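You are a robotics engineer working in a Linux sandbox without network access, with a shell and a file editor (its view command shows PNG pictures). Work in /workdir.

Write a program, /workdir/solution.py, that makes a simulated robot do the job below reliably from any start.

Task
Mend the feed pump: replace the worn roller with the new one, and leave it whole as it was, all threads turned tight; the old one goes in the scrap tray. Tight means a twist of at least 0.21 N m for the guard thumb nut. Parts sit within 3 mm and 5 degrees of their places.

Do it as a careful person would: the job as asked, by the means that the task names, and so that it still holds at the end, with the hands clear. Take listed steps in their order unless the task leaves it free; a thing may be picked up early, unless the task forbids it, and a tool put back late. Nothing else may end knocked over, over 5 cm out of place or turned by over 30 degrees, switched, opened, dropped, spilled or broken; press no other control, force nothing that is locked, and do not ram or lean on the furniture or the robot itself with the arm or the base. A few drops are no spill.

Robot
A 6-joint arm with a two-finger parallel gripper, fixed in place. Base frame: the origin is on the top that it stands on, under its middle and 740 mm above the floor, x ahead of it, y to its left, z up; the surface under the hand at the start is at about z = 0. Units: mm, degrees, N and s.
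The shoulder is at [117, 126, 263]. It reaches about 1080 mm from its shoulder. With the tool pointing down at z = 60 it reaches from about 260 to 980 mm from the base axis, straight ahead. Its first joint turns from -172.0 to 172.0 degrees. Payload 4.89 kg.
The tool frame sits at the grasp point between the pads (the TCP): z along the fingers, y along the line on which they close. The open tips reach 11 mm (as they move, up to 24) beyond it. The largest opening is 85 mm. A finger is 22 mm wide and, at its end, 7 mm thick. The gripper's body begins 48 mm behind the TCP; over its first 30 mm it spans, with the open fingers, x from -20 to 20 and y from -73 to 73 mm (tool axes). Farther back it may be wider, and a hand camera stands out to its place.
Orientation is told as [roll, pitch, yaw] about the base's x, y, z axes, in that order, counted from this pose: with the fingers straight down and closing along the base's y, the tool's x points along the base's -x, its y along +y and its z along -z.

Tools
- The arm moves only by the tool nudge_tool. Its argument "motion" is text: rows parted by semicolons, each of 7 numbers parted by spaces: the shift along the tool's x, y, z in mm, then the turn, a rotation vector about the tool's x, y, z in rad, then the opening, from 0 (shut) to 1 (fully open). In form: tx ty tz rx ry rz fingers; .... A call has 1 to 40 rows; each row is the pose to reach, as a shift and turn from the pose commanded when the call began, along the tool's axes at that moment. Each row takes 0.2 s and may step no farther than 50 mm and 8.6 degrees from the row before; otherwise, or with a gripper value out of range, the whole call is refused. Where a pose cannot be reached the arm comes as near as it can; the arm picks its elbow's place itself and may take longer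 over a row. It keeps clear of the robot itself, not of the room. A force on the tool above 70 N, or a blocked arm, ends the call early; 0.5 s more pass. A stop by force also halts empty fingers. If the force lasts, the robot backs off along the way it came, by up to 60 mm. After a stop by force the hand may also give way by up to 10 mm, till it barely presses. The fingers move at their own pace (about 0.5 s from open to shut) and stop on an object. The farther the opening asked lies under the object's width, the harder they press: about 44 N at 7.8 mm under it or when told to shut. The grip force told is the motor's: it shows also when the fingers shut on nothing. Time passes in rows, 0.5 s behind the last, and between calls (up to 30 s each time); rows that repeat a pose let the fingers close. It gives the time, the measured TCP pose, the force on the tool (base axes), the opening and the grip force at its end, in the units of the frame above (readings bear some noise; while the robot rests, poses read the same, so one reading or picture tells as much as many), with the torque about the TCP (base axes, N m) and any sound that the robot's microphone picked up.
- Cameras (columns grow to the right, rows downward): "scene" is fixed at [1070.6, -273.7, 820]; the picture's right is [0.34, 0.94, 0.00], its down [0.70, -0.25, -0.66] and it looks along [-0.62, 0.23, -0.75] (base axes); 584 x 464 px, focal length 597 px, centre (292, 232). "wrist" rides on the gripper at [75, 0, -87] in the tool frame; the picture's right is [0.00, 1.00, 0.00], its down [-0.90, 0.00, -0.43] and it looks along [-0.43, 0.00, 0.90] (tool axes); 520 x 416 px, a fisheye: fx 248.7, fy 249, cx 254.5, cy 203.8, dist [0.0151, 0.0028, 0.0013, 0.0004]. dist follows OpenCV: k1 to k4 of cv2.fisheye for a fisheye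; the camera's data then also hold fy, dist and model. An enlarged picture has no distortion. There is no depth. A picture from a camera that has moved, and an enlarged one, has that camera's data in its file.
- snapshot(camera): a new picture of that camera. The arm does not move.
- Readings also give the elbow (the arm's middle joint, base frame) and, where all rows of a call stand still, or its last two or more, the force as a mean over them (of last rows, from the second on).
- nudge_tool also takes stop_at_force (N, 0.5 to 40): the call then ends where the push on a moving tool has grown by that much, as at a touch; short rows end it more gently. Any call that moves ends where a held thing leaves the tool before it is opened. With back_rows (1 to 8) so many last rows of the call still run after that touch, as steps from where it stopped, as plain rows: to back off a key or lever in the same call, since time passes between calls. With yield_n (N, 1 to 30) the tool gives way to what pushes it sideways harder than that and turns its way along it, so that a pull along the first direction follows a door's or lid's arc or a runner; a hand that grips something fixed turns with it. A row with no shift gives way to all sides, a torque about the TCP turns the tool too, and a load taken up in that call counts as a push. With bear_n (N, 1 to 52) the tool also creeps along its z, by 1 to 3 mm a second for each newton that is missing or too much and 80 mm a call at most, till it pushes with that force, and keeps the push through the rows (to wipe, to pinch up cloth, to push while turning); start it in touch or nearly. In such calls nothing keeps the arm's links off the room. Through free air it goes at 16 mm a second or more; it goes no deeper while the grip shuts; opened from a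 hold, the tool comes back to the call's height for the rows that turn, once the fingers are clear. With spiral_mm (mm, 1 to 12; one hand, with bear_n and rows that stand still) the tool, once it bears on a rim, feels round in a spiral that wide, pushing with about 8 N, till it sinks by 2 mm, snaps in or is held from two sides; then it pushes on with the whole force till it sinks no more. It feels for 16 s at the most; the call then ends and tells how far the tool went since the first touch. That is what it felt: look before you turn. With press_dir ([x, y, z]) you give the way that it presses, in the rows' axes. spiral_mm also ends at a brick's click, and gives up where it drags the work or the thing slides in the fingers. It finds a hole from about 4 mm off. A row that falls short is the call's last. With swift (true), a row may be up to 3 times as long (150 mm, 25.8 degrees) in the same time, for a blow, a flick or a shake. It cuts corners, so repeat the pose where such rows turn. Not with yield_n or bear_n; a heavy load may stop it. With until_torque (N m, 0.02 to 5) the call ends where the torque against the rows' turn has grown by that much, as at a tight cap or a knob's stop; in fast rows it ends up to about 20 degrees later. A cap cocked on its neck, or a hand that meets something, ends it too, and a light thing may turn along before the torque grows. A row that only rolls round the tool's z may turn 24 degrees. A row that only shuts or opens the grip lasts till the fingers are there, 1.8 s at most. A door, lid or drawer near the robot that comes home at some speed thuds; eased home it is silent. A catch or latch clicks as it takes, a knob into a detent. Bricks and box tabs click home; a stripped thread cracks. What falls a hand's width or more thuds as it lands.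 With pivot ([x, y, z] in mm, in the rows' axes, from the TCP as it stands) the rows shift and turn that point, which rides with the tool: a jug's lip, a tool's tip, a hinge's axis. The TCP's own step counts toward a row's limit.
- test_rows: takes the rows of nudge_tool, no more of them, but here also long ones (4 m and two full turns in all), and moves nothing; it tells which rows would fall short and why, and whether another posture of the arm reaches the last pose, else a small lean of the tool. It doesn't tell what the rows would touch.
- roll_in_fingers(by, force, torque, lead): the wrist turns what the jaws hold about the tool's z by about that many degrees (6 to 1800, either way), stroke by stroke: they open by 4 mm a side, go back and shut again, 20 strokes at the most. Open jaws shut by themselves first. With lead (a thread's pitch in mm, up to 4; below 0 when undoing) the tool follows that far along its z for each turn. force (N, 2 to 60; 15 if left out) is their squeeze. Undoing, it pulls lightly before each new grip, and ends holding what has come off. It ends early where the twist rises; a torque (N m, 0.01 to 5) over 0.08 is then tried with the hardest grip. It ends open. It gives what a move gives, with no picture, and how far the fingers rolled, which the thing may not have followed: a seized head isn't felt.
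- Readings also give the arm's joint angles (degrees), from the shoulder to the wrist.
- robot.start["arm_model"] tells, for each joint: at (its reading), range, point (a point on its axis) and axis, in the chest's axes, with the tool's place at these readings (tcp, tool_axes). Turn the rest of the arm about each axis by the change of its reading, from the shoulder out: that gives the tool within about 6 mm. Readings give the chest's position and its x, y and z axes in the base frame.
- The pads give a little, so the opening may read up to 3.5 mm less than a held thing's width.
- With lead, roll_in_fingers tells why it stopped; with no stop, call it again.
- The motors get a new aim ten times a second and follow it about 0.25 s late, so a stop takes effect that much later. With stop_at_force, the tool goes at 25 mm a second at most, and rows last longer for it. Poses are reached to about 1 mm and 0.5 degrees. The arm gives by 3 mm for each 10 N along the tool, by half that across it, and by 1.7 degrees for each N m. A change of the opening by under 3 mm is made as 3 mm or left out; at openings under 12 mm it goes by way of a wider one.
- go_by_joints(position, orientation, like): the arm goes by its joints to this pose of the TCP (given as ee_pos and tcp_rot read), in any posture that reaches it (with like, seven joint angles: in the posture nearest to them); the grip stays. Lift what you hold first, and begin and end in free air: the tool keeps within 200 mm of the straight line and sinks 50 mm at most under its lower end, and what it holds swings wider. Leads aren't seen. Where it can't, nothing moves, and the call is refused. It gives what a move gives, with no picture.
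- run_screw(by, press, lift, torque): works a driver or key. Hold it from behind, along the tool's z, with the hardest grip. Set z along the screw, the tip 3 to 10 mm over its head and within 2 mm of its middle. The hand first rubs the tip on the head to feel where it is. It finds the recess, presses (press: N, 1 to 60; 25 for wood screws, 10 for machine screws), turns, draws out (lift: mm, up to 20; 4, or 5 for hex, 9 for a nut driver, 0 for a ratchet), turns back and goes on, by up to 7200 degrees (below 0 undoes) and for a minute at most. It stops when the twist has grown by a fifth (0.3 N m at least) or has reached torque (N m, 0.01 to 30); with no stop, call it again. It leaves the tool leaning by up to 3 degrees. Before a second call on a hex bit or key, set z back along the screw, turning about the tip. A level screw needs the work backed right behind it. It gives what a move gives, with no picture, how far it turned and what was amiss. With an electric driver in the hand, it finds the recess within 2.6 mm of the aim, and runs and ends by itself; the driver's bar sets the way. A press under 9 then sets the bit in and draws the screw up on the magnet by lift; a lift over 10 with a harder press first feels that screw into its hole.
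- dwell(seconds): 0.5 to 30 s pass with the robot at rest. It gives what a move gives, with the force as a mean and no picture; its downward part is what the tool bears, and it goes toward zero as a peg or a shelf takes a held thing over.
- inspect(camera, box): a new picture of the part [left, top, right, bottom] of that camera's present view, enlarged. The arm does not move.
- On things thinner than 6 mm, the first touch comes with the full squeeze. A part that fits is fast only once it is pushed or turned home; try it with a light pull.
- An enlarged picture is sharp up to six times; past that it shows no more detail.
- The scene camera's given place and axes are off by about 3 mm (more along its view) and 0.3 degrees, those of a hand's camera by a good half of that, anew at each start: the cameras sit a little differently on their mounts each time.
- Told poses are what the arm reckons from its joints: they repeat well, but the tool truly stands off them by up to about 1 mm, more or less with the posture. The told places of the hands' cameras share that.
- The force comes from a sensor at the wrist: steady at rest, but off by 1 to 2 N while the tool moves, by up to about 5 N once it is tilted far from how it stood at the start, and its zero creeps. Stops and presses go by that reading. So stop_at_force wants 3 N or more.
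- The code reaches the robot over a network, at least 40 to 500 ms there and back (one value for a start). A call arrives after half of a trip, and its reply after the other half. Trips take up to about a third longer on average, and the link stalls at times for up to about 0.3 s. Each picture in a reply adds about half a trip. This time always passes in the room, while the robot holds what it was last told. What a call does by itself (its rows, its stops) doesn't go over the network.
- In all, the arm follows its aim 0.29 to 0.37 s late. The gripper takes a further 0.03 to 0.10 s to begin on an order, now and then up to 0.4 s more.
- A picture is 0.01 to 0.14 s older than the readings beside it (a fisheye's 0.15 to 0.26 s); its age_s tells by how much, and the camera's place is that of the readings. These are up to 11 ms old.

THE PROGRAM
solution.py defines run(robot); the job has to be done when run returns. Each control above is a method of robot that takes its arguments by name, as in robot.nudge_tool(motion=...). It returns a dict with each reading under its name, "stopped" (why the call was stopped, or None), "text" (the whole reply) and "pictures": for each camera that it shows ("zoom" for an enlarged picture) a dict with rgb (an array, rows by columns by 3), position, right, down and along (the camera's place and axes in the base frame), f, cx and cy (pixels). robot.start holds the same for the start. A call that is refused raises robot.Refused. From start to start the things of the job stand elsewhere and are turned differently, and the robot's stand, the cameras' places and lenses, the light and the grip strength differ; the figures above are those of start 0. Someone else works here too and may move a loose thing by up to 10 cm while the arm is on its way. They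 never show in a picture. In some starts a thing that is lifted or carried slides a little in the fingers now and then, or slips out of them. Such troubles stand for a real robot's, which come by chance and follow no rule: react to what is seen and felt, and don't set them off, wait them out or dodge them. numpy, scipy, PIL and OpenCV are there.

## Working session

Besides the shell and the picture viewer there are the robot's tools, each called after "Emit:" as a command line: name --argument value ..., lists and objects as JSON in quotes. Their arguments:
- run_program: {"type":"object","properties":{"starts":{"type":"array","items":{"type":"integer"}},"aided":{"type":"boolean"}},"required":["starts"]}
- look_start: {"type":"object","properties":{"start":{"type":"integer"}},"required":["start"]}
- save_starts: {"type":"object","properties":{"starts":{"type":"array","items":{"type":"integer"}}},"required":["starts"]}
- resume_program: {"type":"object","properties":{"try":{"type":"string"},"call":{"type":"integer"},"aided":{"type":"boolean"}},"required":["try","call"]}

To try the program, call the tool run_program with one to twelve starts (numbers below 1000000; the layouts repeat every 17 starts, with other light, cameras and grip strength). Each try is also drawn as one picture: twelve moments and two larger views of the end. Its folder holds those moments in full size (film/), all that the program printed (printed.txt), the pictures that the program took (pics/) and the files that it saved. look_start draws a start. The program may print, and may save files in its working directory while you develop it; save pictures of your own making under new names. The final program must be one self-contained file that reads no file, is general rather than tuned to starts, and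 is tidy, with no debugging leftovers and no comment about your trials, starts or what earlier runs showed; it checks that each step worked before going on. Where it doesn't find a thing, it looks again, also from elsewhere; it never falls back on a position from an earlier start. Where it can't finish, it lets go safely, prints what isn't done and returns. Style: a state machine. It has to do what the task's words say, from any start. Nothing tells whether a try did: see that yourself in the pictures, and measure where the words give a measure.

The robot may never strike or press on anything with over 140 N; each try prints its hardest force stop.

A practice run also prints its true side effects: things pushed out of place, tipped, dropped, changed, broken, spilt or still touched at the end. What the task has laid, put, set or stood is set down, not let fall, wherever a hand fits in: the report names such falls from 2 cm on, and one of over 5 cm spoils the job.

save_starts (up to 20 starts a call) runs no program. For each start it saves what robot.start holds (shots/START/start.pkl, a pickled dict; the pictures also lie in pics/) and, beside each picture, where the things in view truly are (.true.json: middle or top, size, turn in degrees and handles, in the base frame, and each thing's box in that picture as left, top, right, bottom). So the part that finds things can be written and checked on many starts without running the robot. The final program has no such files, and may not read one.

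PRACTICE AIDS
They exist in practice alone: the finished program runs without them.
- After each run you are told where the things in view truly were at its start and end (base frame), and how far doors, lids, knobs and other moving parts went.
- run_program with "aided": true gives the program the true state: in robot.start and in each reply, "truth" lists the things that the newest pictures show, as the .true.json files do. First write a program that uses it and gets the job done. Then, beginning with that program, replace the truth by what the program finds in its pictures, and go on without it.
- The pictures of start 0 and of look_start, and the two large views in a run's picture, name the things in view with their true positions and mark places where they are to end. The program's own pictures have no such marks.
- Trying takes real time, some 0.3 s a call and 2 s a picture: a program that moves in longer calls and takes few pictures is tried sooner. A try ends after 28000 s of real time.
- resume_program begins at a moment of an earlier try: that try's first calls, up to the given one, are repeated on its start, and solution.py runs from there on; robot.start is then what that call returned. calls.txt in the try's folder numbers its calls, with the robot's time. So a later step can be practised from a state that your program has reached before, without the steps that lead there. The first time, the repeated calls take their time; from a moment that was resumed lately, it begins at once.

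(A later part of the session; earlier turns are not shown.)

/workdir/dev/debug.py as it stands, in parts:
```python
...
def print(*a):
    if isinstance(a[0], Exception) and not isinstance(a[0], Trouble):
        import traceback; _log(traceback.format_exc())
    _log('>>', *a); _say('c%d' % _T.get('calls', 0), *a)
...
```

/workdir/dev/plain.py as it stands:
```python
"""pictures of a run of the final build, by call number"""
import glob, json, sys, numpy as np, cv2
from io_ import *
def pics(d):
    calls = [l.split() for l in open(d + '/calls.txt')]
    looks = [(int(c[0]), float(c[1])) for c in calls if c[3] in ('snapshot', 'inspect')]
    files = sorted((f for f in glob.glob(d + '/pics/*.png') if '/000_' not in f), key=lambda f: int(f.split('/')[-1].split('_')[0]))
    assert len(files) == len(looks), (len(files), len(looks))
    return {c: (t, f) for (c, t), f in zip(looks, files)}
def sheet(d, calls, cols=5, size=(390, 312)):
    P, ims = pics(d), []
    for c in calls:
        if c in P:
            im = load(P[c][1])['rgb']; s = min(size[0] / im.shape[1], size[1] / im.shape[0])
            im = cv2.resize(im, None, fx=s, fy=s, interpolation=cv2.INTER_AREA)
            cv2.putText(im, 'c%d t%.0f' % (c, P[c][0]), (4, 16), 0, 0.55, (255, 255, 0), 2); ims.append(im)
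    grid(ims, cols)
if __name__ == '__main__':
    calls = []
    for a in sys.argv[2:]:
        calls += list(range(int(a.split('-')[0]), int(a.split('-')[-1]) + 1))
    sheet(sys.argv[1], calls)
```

```bash
cd /workdir; cat src/a_head.py src/b_shapes.py src/e_arm.py
```

```text
"""Mend the feed pump: swap the worn roller for the new one and close the pump again.

Parts are found by fitting their outlines to the pictures. Lengths are in mm and
angles in degrees; a pose is a 4 x 4 matrix in the base frame.
"""
import copy
import math
from collections import Counter
from itertools import cycle, product

import cv2
import numpy as np
from scipy import ndimage
from scipy.spatial import ConvexHull
from scipy.spatial.transform import Rotation


class Trouble(Exception):
    """A step did not work out."""


# ---------------------------------------------------------------- poses

DOWN = np.diag([-1.0, 1.0, -1.0])
UP = np.array([0.0, 0.0, 1.0])


def turn(axis, degrees):
    return Rotation.from_euler(axis, degrees, degrees=True).as_matrix()


def pose(position=(0, 0, 0), rotation=np.eye(3)):
    m = np.eye(4)
    m[:3, :3] = rotation
    m[:3, 3] = position
    return m


def flat(x, y, z=0.0, yaw=0.0):
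    """The pose of an upright thing."""
    return pose((x, y, z), turn("z", yaw))


def pointing_down(position, yaw, lean=0.0):
    """The pose of the tool with its fingers down; a positive lean raises its camera."""
    return pose(position, turn("z", yaw) @ DOWN @ turn("y", lean))


def shifted(m, shift):
    return pose(m[:3, 3] + shift, m[:3, :3])


def spun(m, yaws):
    """A pose, turned about the vertical by each of these angles."""
    return [pose(m[:3, 3], turn("z", yaw) @ m[:3, :3]) for yaw in yaws]


def at_height(m, z):
    return shifted(m, (z - m[2, 3]) * UP)


def apply(m, points):
    """Points of a thing at a pose, or at each of several poses."""
    points = np.asarray(points, float)
    if m.ndim == 3:
        return points @ m[:, :3, :3].transpose(0, 2, 1) + m[:, None, :3, 3]
    return points @ m[:3, :3].T + m[:3, 3]


def yaw_of(m):
    return math.degrees(math.atan2(-m[0, 1], m[1, 1]))


def tilt_of(m):
    return math.degrees(math.acos(np.clip(m[2, 2], -1, 1)))


def lean_of(m):
    """How far a tool, or each of several, leans with its camera up."""
    return np.degrees(np.arctan2(m[..., 2, 0], -m[..., 2, 2]))


def bearing(vector):
    return math.degrees(math.atan2(vector[1], vector[0]))


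def wrap(degrees, period=360.0):
    return (degrees + period / 2) % period - period / 2


def apart(a, b):
    """The distance between two poses as seen from above."""
    return float(np.linalg.norm(a[:2, 3] - b[:2, 3]))


def alike(poses, m):
    """Tell which of these poses are within some 15 mm and 15 degrees of the pose m."""
    return (np.abs(poses - m)[:, :3] < (0.25, 0.25, 0.25, 15)).all(axis=(1, 2))


def tool_pose(reading):
    return pose(reading["ee_pos"], turn("xyz", reading["tcp_rot"]) @ DOWN)


# ---------------------------------------------------------------- shapes

# How brightness, greenness and blueness change on leaving a solid's outline (0: either way).
DARK, BLUE, WARM, WHITE, ANY = (1, 1, 1), (0, 1, -1), (0, 1, 1), (0, 1, 0), (0, 0, 0)


class Solid:
    """A convex piece of a thing. Pieces of one group have no edge between them."""

    def __init__(self, points, group, shade=None, opaque=True):
        hull = ConvexHull(points)
        self.points = np.asarray(points, float)[hull.vertices]
        self.planes = np.unique(hull.equations.round(5), axis=0)
        self.group, self.shade, self.opaque = group, shade, opaque

    def near(self, points, margin):
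        """Tell which of these points lie in the solid or within a margin of it."""
        return (points @ self.planes[:, :3].T + self.planes[:, 3]).max(axis=-1) < margin

    def blocks(self, eye, points):
        """Tell which lines of sight, from the eye to these points, pass through the solid."""
        start = self.planes[:, :3] @ eye + self.planes[:, 3]
        rate = (points - eye) @ self.planes[:, :3].T
        crossing = -start / np.where(np.abs(rate) < 1e-9, 1e-9, rate)
        enter = np.where(rate < 0, crossing, 0).max(axis=1)
        leave = np.where(rate >= 0, crossing, 1).min(axis=1)
        return enter < np.minimum(leave, 0.997)


def cylinder(radius, bottom, top, at=(0, 0), chamfer=0.0):
    angles = np.linspace(0, 2 * np.pi, 36, endpoint=False)
    rings = [(radius, bottom), (radius, top - chamfer), (radius - chamfer, top)]
    return np.array([(at[0] + r * np.cos(a), at[1] + r * np.sin(a), z) for r, z in rings for a in angles])


def block(length, width, bottom, top, at=(0, 0), rounding=0.0):
    half = np.array([length, width, top - bottom]) / 2
    ball = [np.array([math.cos(a) * math.cos(b), math.sin(a) * math.cos(b), math.sin(b)])
            for a in np.linspace(0, np.pi / 2, 4) for b in np.linspace(0, np.pi / 2, 4)]
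    corner = half - rounding + rounding * np.array(ball)
    signs = [(x, y, z) for x in (-1, 1) for y in (-1, 1) for z in (-1, 1)]
    return np.vstack([corner * s for s in signs]) + (at[0], at[1], (top + bottom) / 2)


def mark(radius, z, at=(0, 0)):
    """A circle on a flat face, such as the mouth of a bore."""
    return Solid(cylinder(radius, z - 0.02, z + 0.02, at), "mark %g" % z, ANY, opaque=False)


def polar(radius, degrees):
    return radius * math.cos(math.radians(degrees)), radius * math.sin(math.radians(degrees))


def placed(solids, m, seen=True):
    """The same solids at a pose; unless seen, they only hide what lies behind them."""
    return [Solid(apply(m, s.points), s.group, s.shade if seen else None, s.opaque) for s in solids]


PIN_ANGLES = (90, 210, 330)
PINS = [polar(21, a) for a in PIN_ANGLES]
STUDS = [(-66.0, 0.0), (66.0, 0.0)]
DECK_Z, ROLLER_Z, SPIDER_Z, PIN_TOP, GUARD_Z, NUT_Z, STUD_TOP = 56.0, 60.0, 86.0, 94.0, 112.0, 120.0, 137.0

DRIVE = (
    [Solid(block(190, 140, 3, DECK_Z, rounding=5), "body", BLUE)]
    + [Solid(block(16, 14, DECK_Z, 71.3, (x, -59), 2), "clamp", DARK) for x in (-22, 22)]
    + [Solid([(*polar(r, a + b), z) for r in (38.5, 49) for b in (0, 20) for z in (DECK_Z, 72)], "track", DARK)
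       for a in range(-40, 220, 20)]
    + [Solid(cylinder(39.5, DECK_Z, 70), "track", opaque=False)]
    + [Solid(cylinder(7, DECK_Z, GUARD_Z, s), "post", ANY) for s in STUDS]
    + [Solid(cylinder(4, GUARD_Z, STUD_TOP, s, 1), "post", ANY) for s in STUDS]
    + [Solid(cylinder(3, ROLLER_Z, PIN_TOP, p, 1), "pin") for p in PINS]
)
NUT = [Solid(cylinder(15, 4.8, 16), "nut", DARK), Solid(cylinder(9, 0, 4.8), "nut", DARK),
       mark(4.7, 16), mark(4.7, 0), mark(8.9, -0.1)]
GUARD = [Solid(block(39.8, 13.8, 8, 24.9, rounding=2.8), "handle", DARK),
         Solid(block(164, 58, 0, 8), "plate", ANY, opaque=False)]
SPIDER = (
    [Solid(cylinder(9, 0, 21.6, chamfer=1.2), "spider", WARM)]
    + [Solid(cylinder(7.75, 0, 7.1, p), "spider", WARM) for p in PINS]
    + [Solid(block(12, 7.8, 0, 7, (9, 0)) @ turn("z", a).T, "spider", WARM) for a in PIN_ANGLES]
    + [mark(4.3, z, p) for p in PINS for z in (0, 7.1)]
)
NEW_ROLLER = [Solid(cylinder(10, 0, 26), "roller", WHITE), mark(4.3, 26), mark(4.3, 0)]
WORN_ROLLER = [Solid(cylinder(10, 0, 26), "worn", ANY), mark(4.3, 26), mark(4.3, 0)]
TRAY = [Solid([(x + math.copysign(55, x), y + math.copysign(40, y), z)
               for radius, z in ((6, 0), (10, 3.8), (10, 28.5), (8.5, 30.2))
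               for x, y in (polar(radius, a) for a in range(5, 360, 10))], "tray", WARM)]

TRAY_Z = 4.0
TRAY_FLOOR = block(118, 88, 0, TRAY_Z)

FULL_OPENING = 85.0


def tip_reach(opening):
    """How far the finger tips stand beyond the TCP."""
    return math.sqrt(56.8 ** 2 - (opening / 2 - 5.4) ** 2) - 32.3


def hand_pieces(opening):
    """The corners of the hand's convex pieces, in the tool frame."""
    inner, tip = opening / 2, tip_reach(opening)
    pieces = [block(44, 80, -100, -46)]
    for side in (-1, 1):
        pad = block(22, 7.5, tip - 38, tip, (0, inner + 3.75))
        back = np.vstack([block(15, 8, tip - 38, tip - 1, (0, inner + 4)),
                          block(15, 16, tip - 38, tip - 16, (0, inner + 8))])
        knuckle = np.vstack([block(38, 22, tip - 52, tip - 36, (0, inner + 12)),
                             block(38, 26, -85, -70, (0, 17))])
        link = np.vstack([block(30, 26, tip - 50, tip - 34, (0, inner + 20)),
                          block(30, 30, -75, -45, (0, inner / 2 + 44))])
        pieces += [p * (1, side, 1) for p in (pad, back, knuckle, link)]
    return pieces


def hand_rim(opening, spacing=8.0):
    """Points on the underside of the hand and its camera, in the tool frame; too close for a stud to pass between."""
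    def ticks(low, high):
        return np.linspace(low, high, math.ceil(abs(high - low) / spacing) + 1)

    inner, tip, link = opening / 2, tip_reach(opening), max(opening / 2 + 32, 60)
    faces = [(-half, half, side * near, side * far, z) for side in (-1, 1) for half, near, far, z in (
        (11, inner, inner + 8, tip), (11, inner + 8, inner + 8, tip - 18), (8, inner + 16, inner + 16, tip - 16),
        (19, inner + 8, inner + 30, tip - 36), (20, inner + 32, link, -40), (20, link, 73, -55))]
    faces += [(-22, 22, -30, 30, -46), (55, 112, -25, 25, -74)]
    points = [(x, y, z) for x0, x1, y0, y1, z in faces for x in ticks(x0, x1) for y in ticks(y0, y1)]
    points += [(*polar(radius, a), z) for radius, z in ((37, -75), (45, -75), (55, -120))
               for a in np.arange(0, 360, min(30, math.degrees(spacing / radius)))]
    return np.array(points, float)


# ---------------------------------------------------------------- the arm

class Dropped(Trouble):
    """The held part has left the fingers."""


WRIST_LIMIT = 162.0
UPPER_ARM, FOREARM = 425.0, 392.0
ROWS_PER_CALL = 40


class Arm:
    """Moves the tool along rows of absolute poses and takes the pictures."""

    def __init__(self, robot, bench):
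        self.robot, self.reading, self.bench = robot, robot.start, bench
        self.barred = np.empty((0, 4, 4))  # the poses on the way to which the hand has hit something
        self.aim = self.tool
        self.opening = min(self.width, FULL_OPENING)
        self.mount = np.zeros(6)
        picture = robot.start["pictures"]["wrist"]
        self.socket = apply(np.linalg.inv(self.tool), picture["position"])
        self.lens = View(picture, robot.start, self.socket)
        model = robot.start["arm_model"]
        self.shoulder = np.add(robot.start["chest position"], model["point"][0])
        self.foot = self.shoulder[:2]
        self.elbow_room = 130.0  # how far the elbow may go behind the first joint, where a wall can stand
        self.sidestep = float(np.dot(model["axis"][1], np.subtract(model["tcp"], model["point"][0])))
        self.wrist_zero = self.wrist - self.swing(self.tool) + yaw_of(self.tool)

    @property
    def tool(self):
        return tool_pose(self.reading)

    @property
    def wrist(self):
        return self.reading["joint angles"][-1]

    @property
    def twist(self):
        return self.reading["ft_torque"][2]

    @property
    def width(self):
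        return self.reading["gripper_width"]

    # ---- what a pose, or each of several, asks of the arm

    def swing(self, m):
        """The angle of the first joint."""
        out = m[..., :2, 3] - 240 * m[..., :2, 2] - self.foot
        aside = np.clip(self.sidestep / np.linalg.norm(out, axis=-1), -1, 1)
        return np.degrees(np.arctan2(out[..., 1], out[..., 0]) - np.arcsin(aside))

    def wrist_at(self, m):
        """The angle of the last joint."""
        return wrap(self.swing(m) - np.degrees(np.arctan2(-m[..., 0, 1], m[..., 1, 1])) + self.wrist_zero)

    def wrist_joints(self, m):
        """The middles of the wrist's housings, from the tool to the forearm, and the way that the arm points."""
        angle = np.radians(self.swing(m))
        across = np.stack([-np.sin(angle), np.cos(angle), 0 * angle], axis=-1)
        link = np.cross(across, m[..., :3, 2])
        second = m[..., :3, 3] - 242 * m[..., :3, 2]
        first = second + 100 * link / np.linalg.norm(link, axis=-1, keepdims=True)
        return np.stack([second, first, first - 127 * across], axis=-2), np.cross(across, UP)

    def wrist_room(self, room, m):
        """The room beside the housings of the wrist's joints."""
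        return room.beside(self.wrist_joints(m)[0] - 55 * UP) - 50

    def unfolding(self, m):
        """The shift away from the base that it takes to keep the elbow from going too far back."""
        joints, ahead = self.wrist_joints(m)
        wrist = joints[..., 1, :] - self.shoulder
        under_elbow = math.sqrt(UPPER_ARM ** 2 - self.elbow_room ** 2) - wrist[..., 2]
        least = np.sqrt(np.maximum(FOREARM ** 2 - under_elbow ** 2, 0)) - self.elbow_room
        return ahead * np.maximum(least - (wrist * ahead).sum(axis=-1), 0)[..., None]

    def strain(self, m):
        """A cost that grows as the arm folds up tightly or has to turn its wrist far."""
        out = np.linalg.norm(m[..., :2, 3] - 200 * m[..., :2, 2] - self.foot, axis=-1)
        wrist = self.wrist_at(m)
        return (np.maximum(305 - 0.4 * np.maximum(m[..., 2, 3] - 30, 0) - out, 0) * 4 + np.maximum(out - 800, 0) / 2
                + np.linalg.norm(self.unfolding(m), axis=-1) * 2
                + np.abs(wrist - self.wrist) / 50 + np.maximum(np.abs(wrist) - WRIST_LIMIT, 0) * 10)

    def with_wrist(self, m, angle):
        """The same place, with the last joint at this angle."""
        return pose(m[:3, 3], turn("z", self.wrist_at(m) - angle) @ m[:3, :3])

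    # ---- ways

    def spin(self, a, b):
        """The turn about the vertical from one pose to another, the way that the last joint can go."""
        short = wrap(yaw_of(b) - yaw_of(a))
        return short + 360 * round((self.wrist_at(a) - self.wrist_at(b) - short) / 360)

    def leg(self, a, b, step=48.0, spin=None, roll=23.0):
        """Poses along the straight way from a to b."""
        spin = self.spin(a, b) if spin is None else spin
        way = b[:3, 3] - a[:3, 3]
        lean = Rotation.from_matrix(a[:3, :3].T @ turn("z", -spin) @ b[:3, :3]).as_rotvec()
        leaning = math.degrees(np.linalg.norm(lean))
        rolls_only = leaning < 0.01 and np.linalg.norm(way[:2]) < 0.01 and abs(way[2]) < 2 and tilt_of(a) > 179.99
        count = max(1, math.ceil(np.linalg.norm(way) / step),
                    math.ceil(abs(spin) / roll if rolls_only else (abs(spin) + leaning) / 8.4))
        return [pose(a[:3, 3] + way * t, turn("z", spin * t) @ a[:3, :3] @ Rotation.from_rotvec(lean * t).as_matrix())
                for t in np.arange(1, count + 1) / count]

    def slide(self, a, b):
        """Poses that shift the tool sideways, with a halt at either end; none if it is there already."""
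        return [a, *self.leg(a, b, 25, spin=0), b] if apart(a, b) > 0.01 else []

    def route(self, target, height):
        """Poses that go up to a height, across and down to the target, off the wall and as the elbow allows."""
        poses = [self.aim]
        if poses[-1][2, 3] < height - 1:
            poses += self.leg(poses[-1], at_height(poses[-1], height), spin=0)
            poses += poses[-1:]
        poses += self.slide(poses[-1], self.bench.off_wall(poses[-1]))
        last = at_height(target, max(height, target[2, 3]))
        over = self.bench.off_wall(last)
        spin = self.spin(poses[-1], over)
        on_the_way = 8.0 * max(1, math.ceil(np.linalg.norm(over[:3, 3] - poses[-1][:3, 3]) / 48))
        if abs(spin) > on_the_way + 20 and tilt_of(poses[-1]) > 178:
            level = pointing_down(poses[-1][:3, 3], yaw_of(poses[-1]))
            first = math.copysign(abs(spin) - on_the_way, spin)
            if abs(self.wrist_at(level) - first) < WRIST_LIMIT:
                poses += self.leg(poses[-1], level, spin=0)
                poses += self.leg(level, pointing_down(level[:3, 3], yaw_of(level) + first), spin=first)
        poses += self.leg(poses[-1], over) + self.slide(over, last)
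        if target[2, 3] < last[2, 3] - 1:
            poses += poses[-1:] + self.leg(last, target, spin=0)
        way = [self.aim]
        for m in poses[1:]:
            way += self.leg(way[-1], shifted(m, self.unfolding(m)), 49, wrap(yaw_of(m) - yaw_of(way[-1])))
        return way[1:]

    def motion(self, rows):
        """Rows of (pose, opening) as the text that the robot takes."""
        lines, last = [], np.zeros(3)
        for m, opening in rows:
            move = np.linalg.inv(self.aim) @ m
            vector = Rotation.from_matrix(move[:3, :3]).as_rotvec()
            if np.linalg.norm(vector - last) > math.pi:
                vector *= 1 - 2 * math.pi / np.linalg.norm(vector)
            last = vector
            lines.append(" ".join("%.5f" % v for v in (*move[:3, 3], *vector, opening / FULL_OPENING)))
        return "; ".join(lines)

    def reaches(self, poses):
        """Tell, without moving, whether the arm can go through these poses."""
        if alike(self.barred, poses[-1]).any():
            return False
        rows = [(m, self.opening) for m in poses[::-math.ceil(len(poses) / ROWS_PER_CALL)][::-1]]
        return "fall short" not in self.robot.test_rows(motion=self.motion(rows))["text"]

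    # ---- moving

    def follow(self, rows, **options):
        """Run rows of (pose, opening); tell why they were stopped, if they were."""
        for first in range(0, len(rows), ROWS_PER_CALL):
            batch = rows[first:first + ROWS_PER_CALL]
            self.reading = self.robot.nudge_tool(motion=self.motion(batch), **options)
            stopped = self.reading["stopped"] or ("out of reach" if "out of reach" in self.reading["text"] else None)
            if stopped:
                self._stopped_on(batch, stopped)
                return stopped
            self.aim, self.opening = batch[-1]
        return None

    def _stopped_on(self, batch, reason):
        """Work out the pose that is commanded after a stop."""
        way = batch[-1][0][:3, 3] - self.aim[:3, 3]
        if "on the row's line" in reason and np.linalg.norm(way) > 0.1:
            way /= np.linalg.norm(way)
            self.aim = shifted(self.aim, way * np.dot(self.tool[:3, 3] - self.aim[:3, 3], way))
        else:
            self.aim = self.tool
        self.opening = min(batch[::-1], key=lambda row: np.abs(row[0] - self.aim).sum())[1]

    def check_grip(self, stopped=None):
        if self.opening == 0 and stopped and "as much as was asked" not in stopped:
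            self.grip(0)
        if self.opening == 0 and self.width < 9:
            raise Dropped("the fingers are shut on nothing, or on a bare pin")

    def through(self, poses, opening=None):
        """Move through free air; it is trouble if the arm does not get there."""
        if alike(self.barred, poses[-1]).any():
            raise Trouble("the way there is blocked")
        opening = self.opening if opening is None else opening
        stopped = self.follow([(m, opening) for m in poses + poses[-1:]])
        if stopped and "passed its limit" in stopped:
            self.barred = np.concatenate([self.barred, poses[-1:]])
        self.check_grip(stopped)
        if stopped and "upper arm" in stopped:
            self.elbow_room = max(self.elbow_room - 50, 30)
        if stopped:
            raise Trouble("the arm did not get there (%s)" % stopped)
        if np.linalg.norm(self.reading["contact_force"]) < 3:
            self._reckon_aim()

    def _reckon_aim(self):
        """A free tool stands at the commanded pose, within the joints' play: keep the aim that near."""
        tool, play = self.tool, np.radians([0.35, 0.35, 0.25])
        twist = np.clip(Rotation.from_matrix(self.aim[:3, :3] @ tool[:3, :3].T).as_rotvec(), -play, play)
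        self.aim = pose(tool[:3, 3] + np.clip((self.aim - tool)[:3, 3], -0.8, 0.8),
                        Rotation.from_rotvec(twist).as_matrix() @ tool[:3, :3])

    def move(self, target, opening=None):
        self.through(self.leg(self.aim, target), opening)

    def rise(self, height, opening=None):
        self.through(self.route(at_height(self.aim, max(self.aim[2, 3], height)), height), opening)

    def settle(self, target):
        """Go to a pose close by, and take out most of what the joints' play leaves of the error."""
        self.move(target)
        for _ in range(2):
            error = (target - self.tool)[:3, 3] * (1, 1, 0)
            if np.linalg.norm(error) > 0.8:
                self.move(pose(self.aim[:3, 3] + 0.7 * error, target[:3, :3]))

    def feel(self, shift, force, step=5.0):
        """Go straight on till the push has grown by this force; tell whether it did."""
        rows = [(m, self.opening) for m in self.leg(self.aim, shifted(self.aim, shift), step, spin=0)]
        stopped = self.follow(rows, stop_at_force=force)
        self.check_grip(stopped)
        return bool(stopped)

    def grip(self, opening):
        self.follow([(self.aim, opening)])
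        self.opening = opening

    # ---- pictures

    def snapshot(self):
        reply = self.robot.snapshot(camera="wrist")
        return View(reply["pictures"]["wrist"], self.reading, self.socket, self.mount)

    def close_up(self, points, margin):
        """An enlarged picture of these points from the hand camera."""
        lens = self.lens
        points = apply(lens.tool @ np.linalg.inv(self.tool), points)
        pixels = lens.project(points)
        low, high = pixels.min(axis=0), pixels.max(axis=0)
        scale = lens.pixels_per_mm(points.mean(axis=0))
        half = np.clip((high - low).max() / 2 + margin * scale, max(45, 50 * scale), 150)
        middle = np.clip((low + high) / 2, half, (lens.width - half, lens.height - half))
        reply = self.robot.inspect(camera="wrist", box=[int(v) for v in (*(middle - half), *(middle + half))])
        return View(reply["pictures"]["zoom"], self.reading, self.socket, self.mount)
```

```bash
cd /workdir; ls runs/050_start3130 | head; ls runs/050_start3130/film | head -20; sed -n 145,260p runs/050_start3130/calls.txt | cut -c1-150; cat dev/stub3110.py; cat dev/build.sh
```

```text
calls.txt
film
film.png
pics
printed.txt
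solution.py
00_0s.png
01_24s.png
02_54s.png
03_82s.png
04_115s.png
05_147s.png
06_183s.png
07_233s.png
08_294s.png
09_348s.png
10_432s.png
11_513s.png
145 350.7 s nudge_tool
146 351.3 s test_rows
147 355.1 s nudge_tool
148 355.6 s snapshot
149 356.5 s inspect
150 359.1 s nudge_tool
151 359.7 s inspect
152 360.5 s test_rows
153 363.7 s nudge_tool
154 364.1 s snapshot
155 365.2 s inspect
156 366.6 s test_rows
157 367.1 s inspect
158 368.2 s inspect
159 370.0 s inspect
160 372.0 s inspect
161 375.3 s nudge_tool
162 375.8 s inspect
163 378.7 s nudge_tool
164 379.2 s inspect
165 382.1 s nudge_tool
166 382.7 s inspect
167 387.2 s test_rows
168 391.7 s nudge_tool
169 392.2 s snapshot
170 393.0 s inspect
171 395.8 s nudge_tool
172 396.3 s inspect
173 397.2 s test_rows
174 401.5 s nudge_tool
175 402.0 s snapshot
176 403.0 s inspect
177 404.5 s test_rows
178 405.0 s inspect
179 406.2 s inspect
180 408.2 s inspect
181 411.2 s nudge_tool
182 411.7 s inspect
183 414.6 s nudge_tool
184 415.1 s inspect
185 417.9 s nudge_tool
186 418.4 s inspect
187 422.9 s test_rows
188 427.3 s nudge_tool
189 427.8 s snapshot
190 428.7 s inspect
191 431.5 s nudge_tool
192 432.0 s inspect
193 432.8 s test_rows
194 437.0 s nudge_tool
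195 437.4 s snapshot
196 438.4 s inspect
197 439.9 s test_rows
198 440.4 s inspect
199 442.4 s inspect
200 443.7 s inspect
201 445.4 s inspect
202 449.1 s nudge_tool
203 449.5 s inspect
204 452.4 s nudge_tool
205 452.9 s inspect
206 455.7 s nudge_tool
207 456.2 s inspect
208 461.8 s test_rows
209 467.4 s nudge_tool
210 470.2 s nudge_tool
211 472.2 s nudge_tool
212 473.8 s nudge_tool
213 474.3 s test_rows
214 477.9 s nudge_tool
215 478.5 s snapshot
216 479.5 s inspect
217 481.1 s test_rows
218 481.6 s inspect
219 483.4 s inspect
220 487.0 s nudge_tool
221 487.6 s inspect
222 490.5 s nudge_tool
223 490.9 s inspect
224 493.9 s nudge_tool
225 494.4 s inspect
226 513.2 s nudge_tool


# ======== from a resumed moment: the pump is open and the new roller has rolled away
MOST_VISITS = 6
def _resumed(robot):
    now = robot.start
    robot.start = _pickle.load(open('/workdir/shots/3110/start.pkl', 'rb'))
    job = Job(robot)
    job.arm.reading = now; job.arm.aim = job.arm.tool; job.arm.opening = job.arm.width
    job.pump.pose, job.tray.pose = flat(442, 1, 0, -14), flat(731, -31, 0, 21)
    job.worn.seat = job.new.seat = flat(*PINS[2], ROLLER_Z, PIN_ANGLES[2])
    job.pump.solids = DRIVE + [s for k in (0, 1) for s in placed(NEW_ROLLER[:1], flat(*PINS[k], ROLLER_Z))]
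    for part, m in zip((*job.nuts, job.guard, job.spider, job.worn), (flat(628, 31), flat(606, -90), flat(438, -149), flat(569, -149, 0, 15), flat(732, -32, TRAY_Z))):
        part.fitted, part.pose = False, m
    job.to_remove, job.to_fit = [], [job.new]
    views = [job.scene]
    for view in job.overviews(job.pump.pose[:2, 3]):
        views.append(view)
        if len(views) > 3: break
    job.bench.observe(views, job.known())
    job.bench.note_wall(job.pump.pose[:3, 3])
    _log('WALL', job.bench.front, job.bench.back)
    job.calibrate()
    job.new.pose = flat(282, 237); job.sought = job.part = job.new
    job.guess = job.find_again
    job.run()
_plain_run = _resumed
#!/bin/bash
cd /workdir; cat src/[a-z]_*.py > dev/lib.py
if [ "$1" = debug ]; then cat dev/lib.py dev/debug.py > solution.py; fi
if [ "$1" = drops ]; then cat dev/lib.py dev/debug.py dev/drops.py > solution.py; fi
if [ "$1" = final ]; then cp dev/lib.py solution.py; fi
```

Emit:
look_start --start 3130

```text
clock: 0.0
ee_pos: [422.4, 232.2, 415.5]
tcp_rot: [0.0, 0.0, 0.0]
contact_force: [0.0, 0.1, -0.1]
ft_torque: [-0.01, 0.0, 0.0]
gripper_width: 85.2
grip_force: 0.1
joint angles: [14.5, -11.2, 0.0, 104.5, 93.3, 89.9, 14.4]
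elbow: [-22.0, -14.0, 679.9]
chest position: [0.1, 0.0, 263.0]
chest axes: [[1.0, 0.0, 0.0], [0.0, 1.0, 0.0], [0.0, 0.0, 1.0]]
pictures: runs/051_start3130/pics/000_scene.png, runs/051_start3130/pics/000_wrist.png
```

View /workdir/runs/051_start3130/pics/000_scene.png

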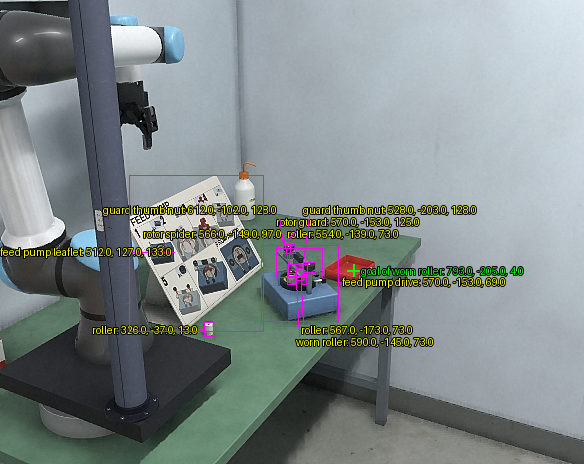

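View /workdir/runs/050_start3130/film/10_432s.png

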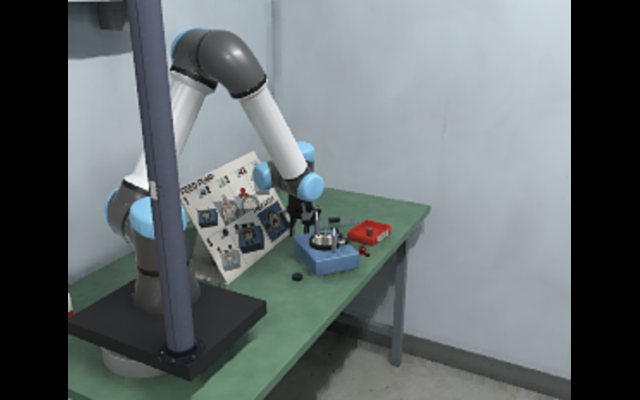

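```bash
cd /workdir; cat runs/050_start3120/printed.txt; cat dev/where.py; cd dev; python3 - <<'E'
import re
rows=[l.split() for l in open('../runs/050_start3120/calls.txt')]
print(len(rows))
print(' '.join('%s:%s:%s'%(r[0],r[1],r[3][:3]) for r in rows[100:230]))
E
```

```text
the new roller is not where it was
the hand met something on the way to the new roller
the hand met something on the way to the new roller
the hand met something on the way to the new roller
the thumb nut 1 is tight: 0.42 N m
the thumb nut 2 is tight: 0.45 N m
The pump is mended.
import plain, json, sys, numpy as np
from io_ import *
d, t0, t1 = '../runs/' + sys.argv[1], float(sys.argv[2]), float(sys.argv[3])
last = None
for c, (t, f) in plain.pics(d).items():
    if t0 < t < t1:
        r = reading_of(json.load(open(f[:-4] + '.json')), 85); p = np.round(r['ee_pos']).astype(int).tolist()
        if last is None or np.abs(np.subtract(p, last)).max() > 2: print(c, t, p, np.round(r['tcp_rot']), f.split('/')[-1])
        last = p
350
101:223.2:nud 102:224.3:nud 103:226.9:nud 104:227.0:ins 105:227.3:ins 106:227.5:tes 107:229.5:nud 108:229.6:ins 109:231.6:nud 110:231.6:ins 111:232.9:nud 112:234.4:nud 113:235.6:nud 114:237.9:nud 115:238.1:tes 116:240.7:nud 117:240.8:ins 118:242.4:nud 119:242.5:ins 120:242.7:ins 121:244.1:nud 122:246.3:nud 123:247.5:nud 124:248.6:nud 125:249.2:tes 126:252.9:nud 127:253.0:sna 128:253.2:ins 129:255.2:nud 130:255.2:ins 131:256.7:nud 132:258.8:nud 133:259.9:nud 134:260.9:tes 135:264.5:nud 136:264.6:sna 137:266.4:nud 138:266.4:ins 139:267.9:nud 140:270.0:nud 141:271.1:nud 142:272.3:nud 143:272.5:tes 144:274.6:nud 145:274.7:sna 146:274.9:ins 147:276.9:nud 148:276.9:ins 149:277.1:tes 150:280.1:nud 151:280.1:sna 152:280.4:ins 153:281.4:tes 154:281.4:ins 155:283.0:tes 156:283.1:ins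 157:283.8:ins 158:284.6:ins 159:287.8:nud 160:287.8:ins 161:290.3:nud 162:290.4:ins 163:292.6:nud 164:292.7:ins 165:296.5:tes 166:297.9:nud 167:297.9:sna 168:298.1:ins 169:300.1:nud 170:300.2:ins 171:301.5:nud 172:302.7:nud 173:303.8:nud 174:304.0:tes 175:306.0:nud 176:306.0:sna 177:306.2:ins 178:308.2:nud 179:308.3:ins 180:309.5:nud 181:310.7:nud 182:311.9:nud 183:312.1:tes 184:314.0:nud 185:314.1:sna 186:314.3:ins 187:316.3:nud 188:316.4:ins 189:317.6:nud 190:318.8:nud 191:319.9:nud 192:320.4:tes 193:322.4:nud 194:322.5:sna 195:322.6:ins 196:324.8:nud 197:324.9:ins 198:326.1:nud 199:328.1:nud 200:329.2:nud 201:330.0:tes 202:332.8:nud 203:332.9:sna 204:334.6:nud 205:334.7:ins 206:336.2:nud 207:338.3:nud 208:339.4:nud 209:340.6:nud 210:340.8:tes 211:342.9:nud 212:343.0:sna 213:343.2:ins 214:345.2:nud 215:345.2:ins 216:346.5:nud 217:348.0:nud 218:349.1:nud 219:349.4:tes 220:353.1:nud 221:353.2:ins 222:354.5:nud 223:354.6:ins 224:354.9:ins 225:356.2:nud 226:359.9:nud 227:361.0:nud 228:362.2:nud 229:362.2:ins 230:362.5:tes
```

View /workdir/runs/050_start3120/film.png

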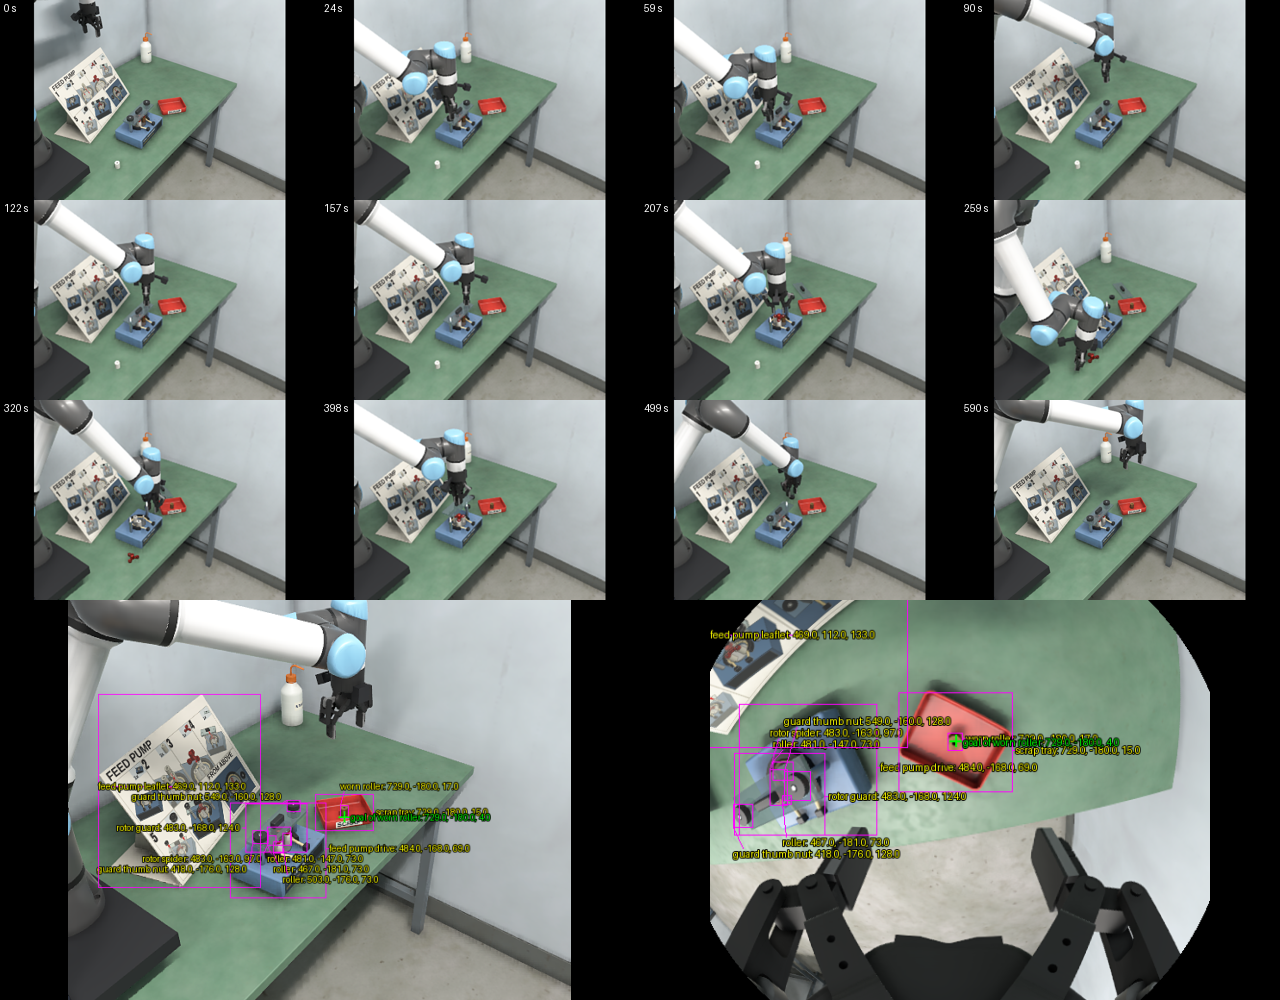

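```bash
cd /workdir/dev; python3 plain.py ../runs/050_start3120 144-215; python3 where.py 050_start3120 270 350
```

```text
145 274.7 [606, -90, 191] [ 0. -0. 15.] 175_wrist.png
148 276.9 [606, -89, 55] [ 0. -0. 15.] 178_zoom.png
151 280.1 [570, -53, 379] [ 0. -0. -8.] 181_wrist.png
160 287.8 [603, -152, 249] [-0.  0. -9.] 191_zoom.png
162 290.4 [604, -152, 199] [  0.   0. -99.] 193_zoom.png
167 297.9 [605, -151, 191] [  -0.   -0. -177.] 198_wrist.png
170 300.2 [604, -150, 55] [  -0.   -0. -177.] 201_zoom.png
176 306.0 [604, -151, 191] [  -0.   -0. -177.] 208_wrist.png
179 308.3 [604, -150, 55] [  -0.   -0. -177.] 211_zoom.png
185 314.1 [604, -151, 191] [  -0.   -0. -177.] 217_wrist.png
188 316.4 [604, -150, 55] [  -0.   -0. -177.] 220_zoom.png
194 322.5 [605, -151, 191] [  -0.   -0. -177.] 227_wrist.png
197 324.9 [612, -150, 57] [  -0.  -16. -177.] 230_zoom.png
203 332.9 [617, -102, 191] [  -0.  -16. -150.] 236_wrist.png
205 334.7 [617, -102, 68] [  -0.  -16. -150.] 238_zoom.png
212 343.0 [618, -101, 191] [   0.   -0. -150.] 246_wrist.png
215 345.2 [617, -100, 55] [   0.   -0. -150.] 249_zoom.png
```

View /tmp/m.png

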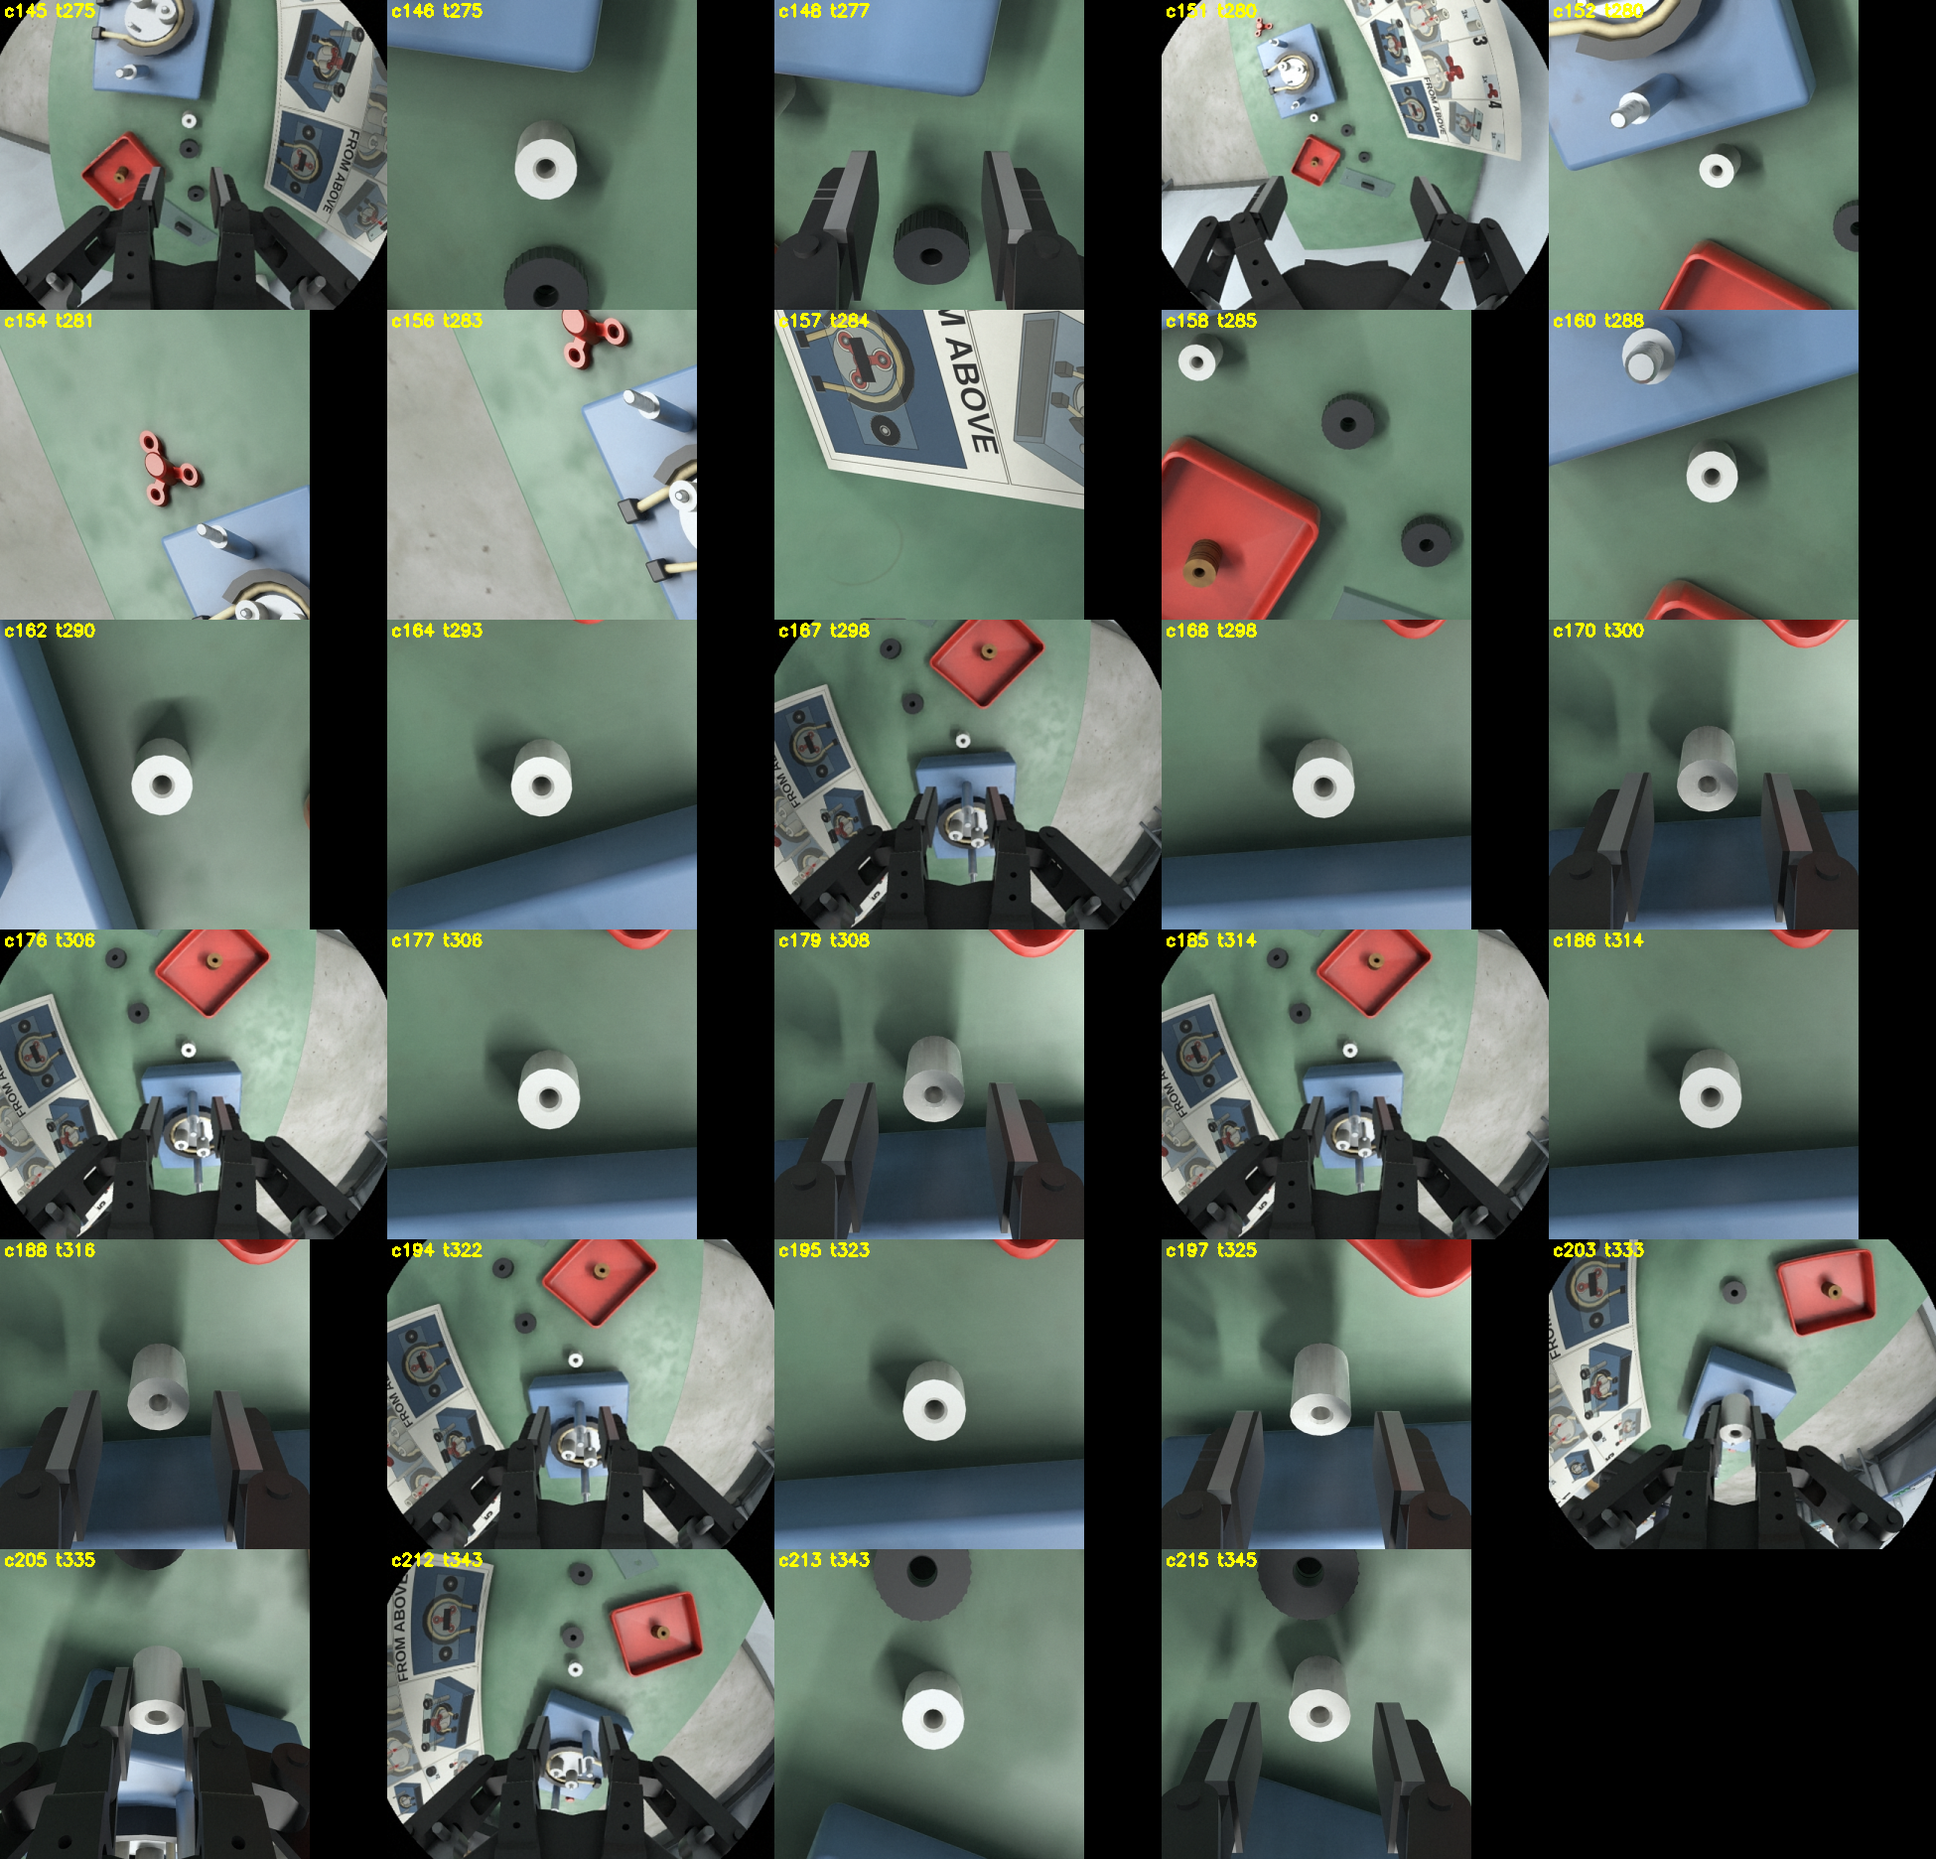

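```bash
cd /workdir; python3 - <<'E'
import cv2, glob, numpy as np
for run in ('050_start3120',):
    fs = sorted(glob.glob('runs/%s/film/*.png'%run))
    ims=[cv2.imread(f) for f in fs]
    print(ims[0].shape)
    tiles=[]
    for f,i in zip(fs,ims):
        d=cv2.absdiff(i,ims[0])
        t=np.hstack([i[40:380,60:400], np.clip(d[40:380,60:400].astype(int)*3,0,255).astype(np.uint8)])
        cv2.putText(t,f.split('/')[-1],(5,15),0,0.5,(0,255,255),1)
        tiles.append(t)
    cv2.imwrite('/tmp/d.png',np.vstack([np.hstack(tiles[k:k+3]) for k in range(0,12,3)]))
E
```

```text
(400, 640, 3)
```

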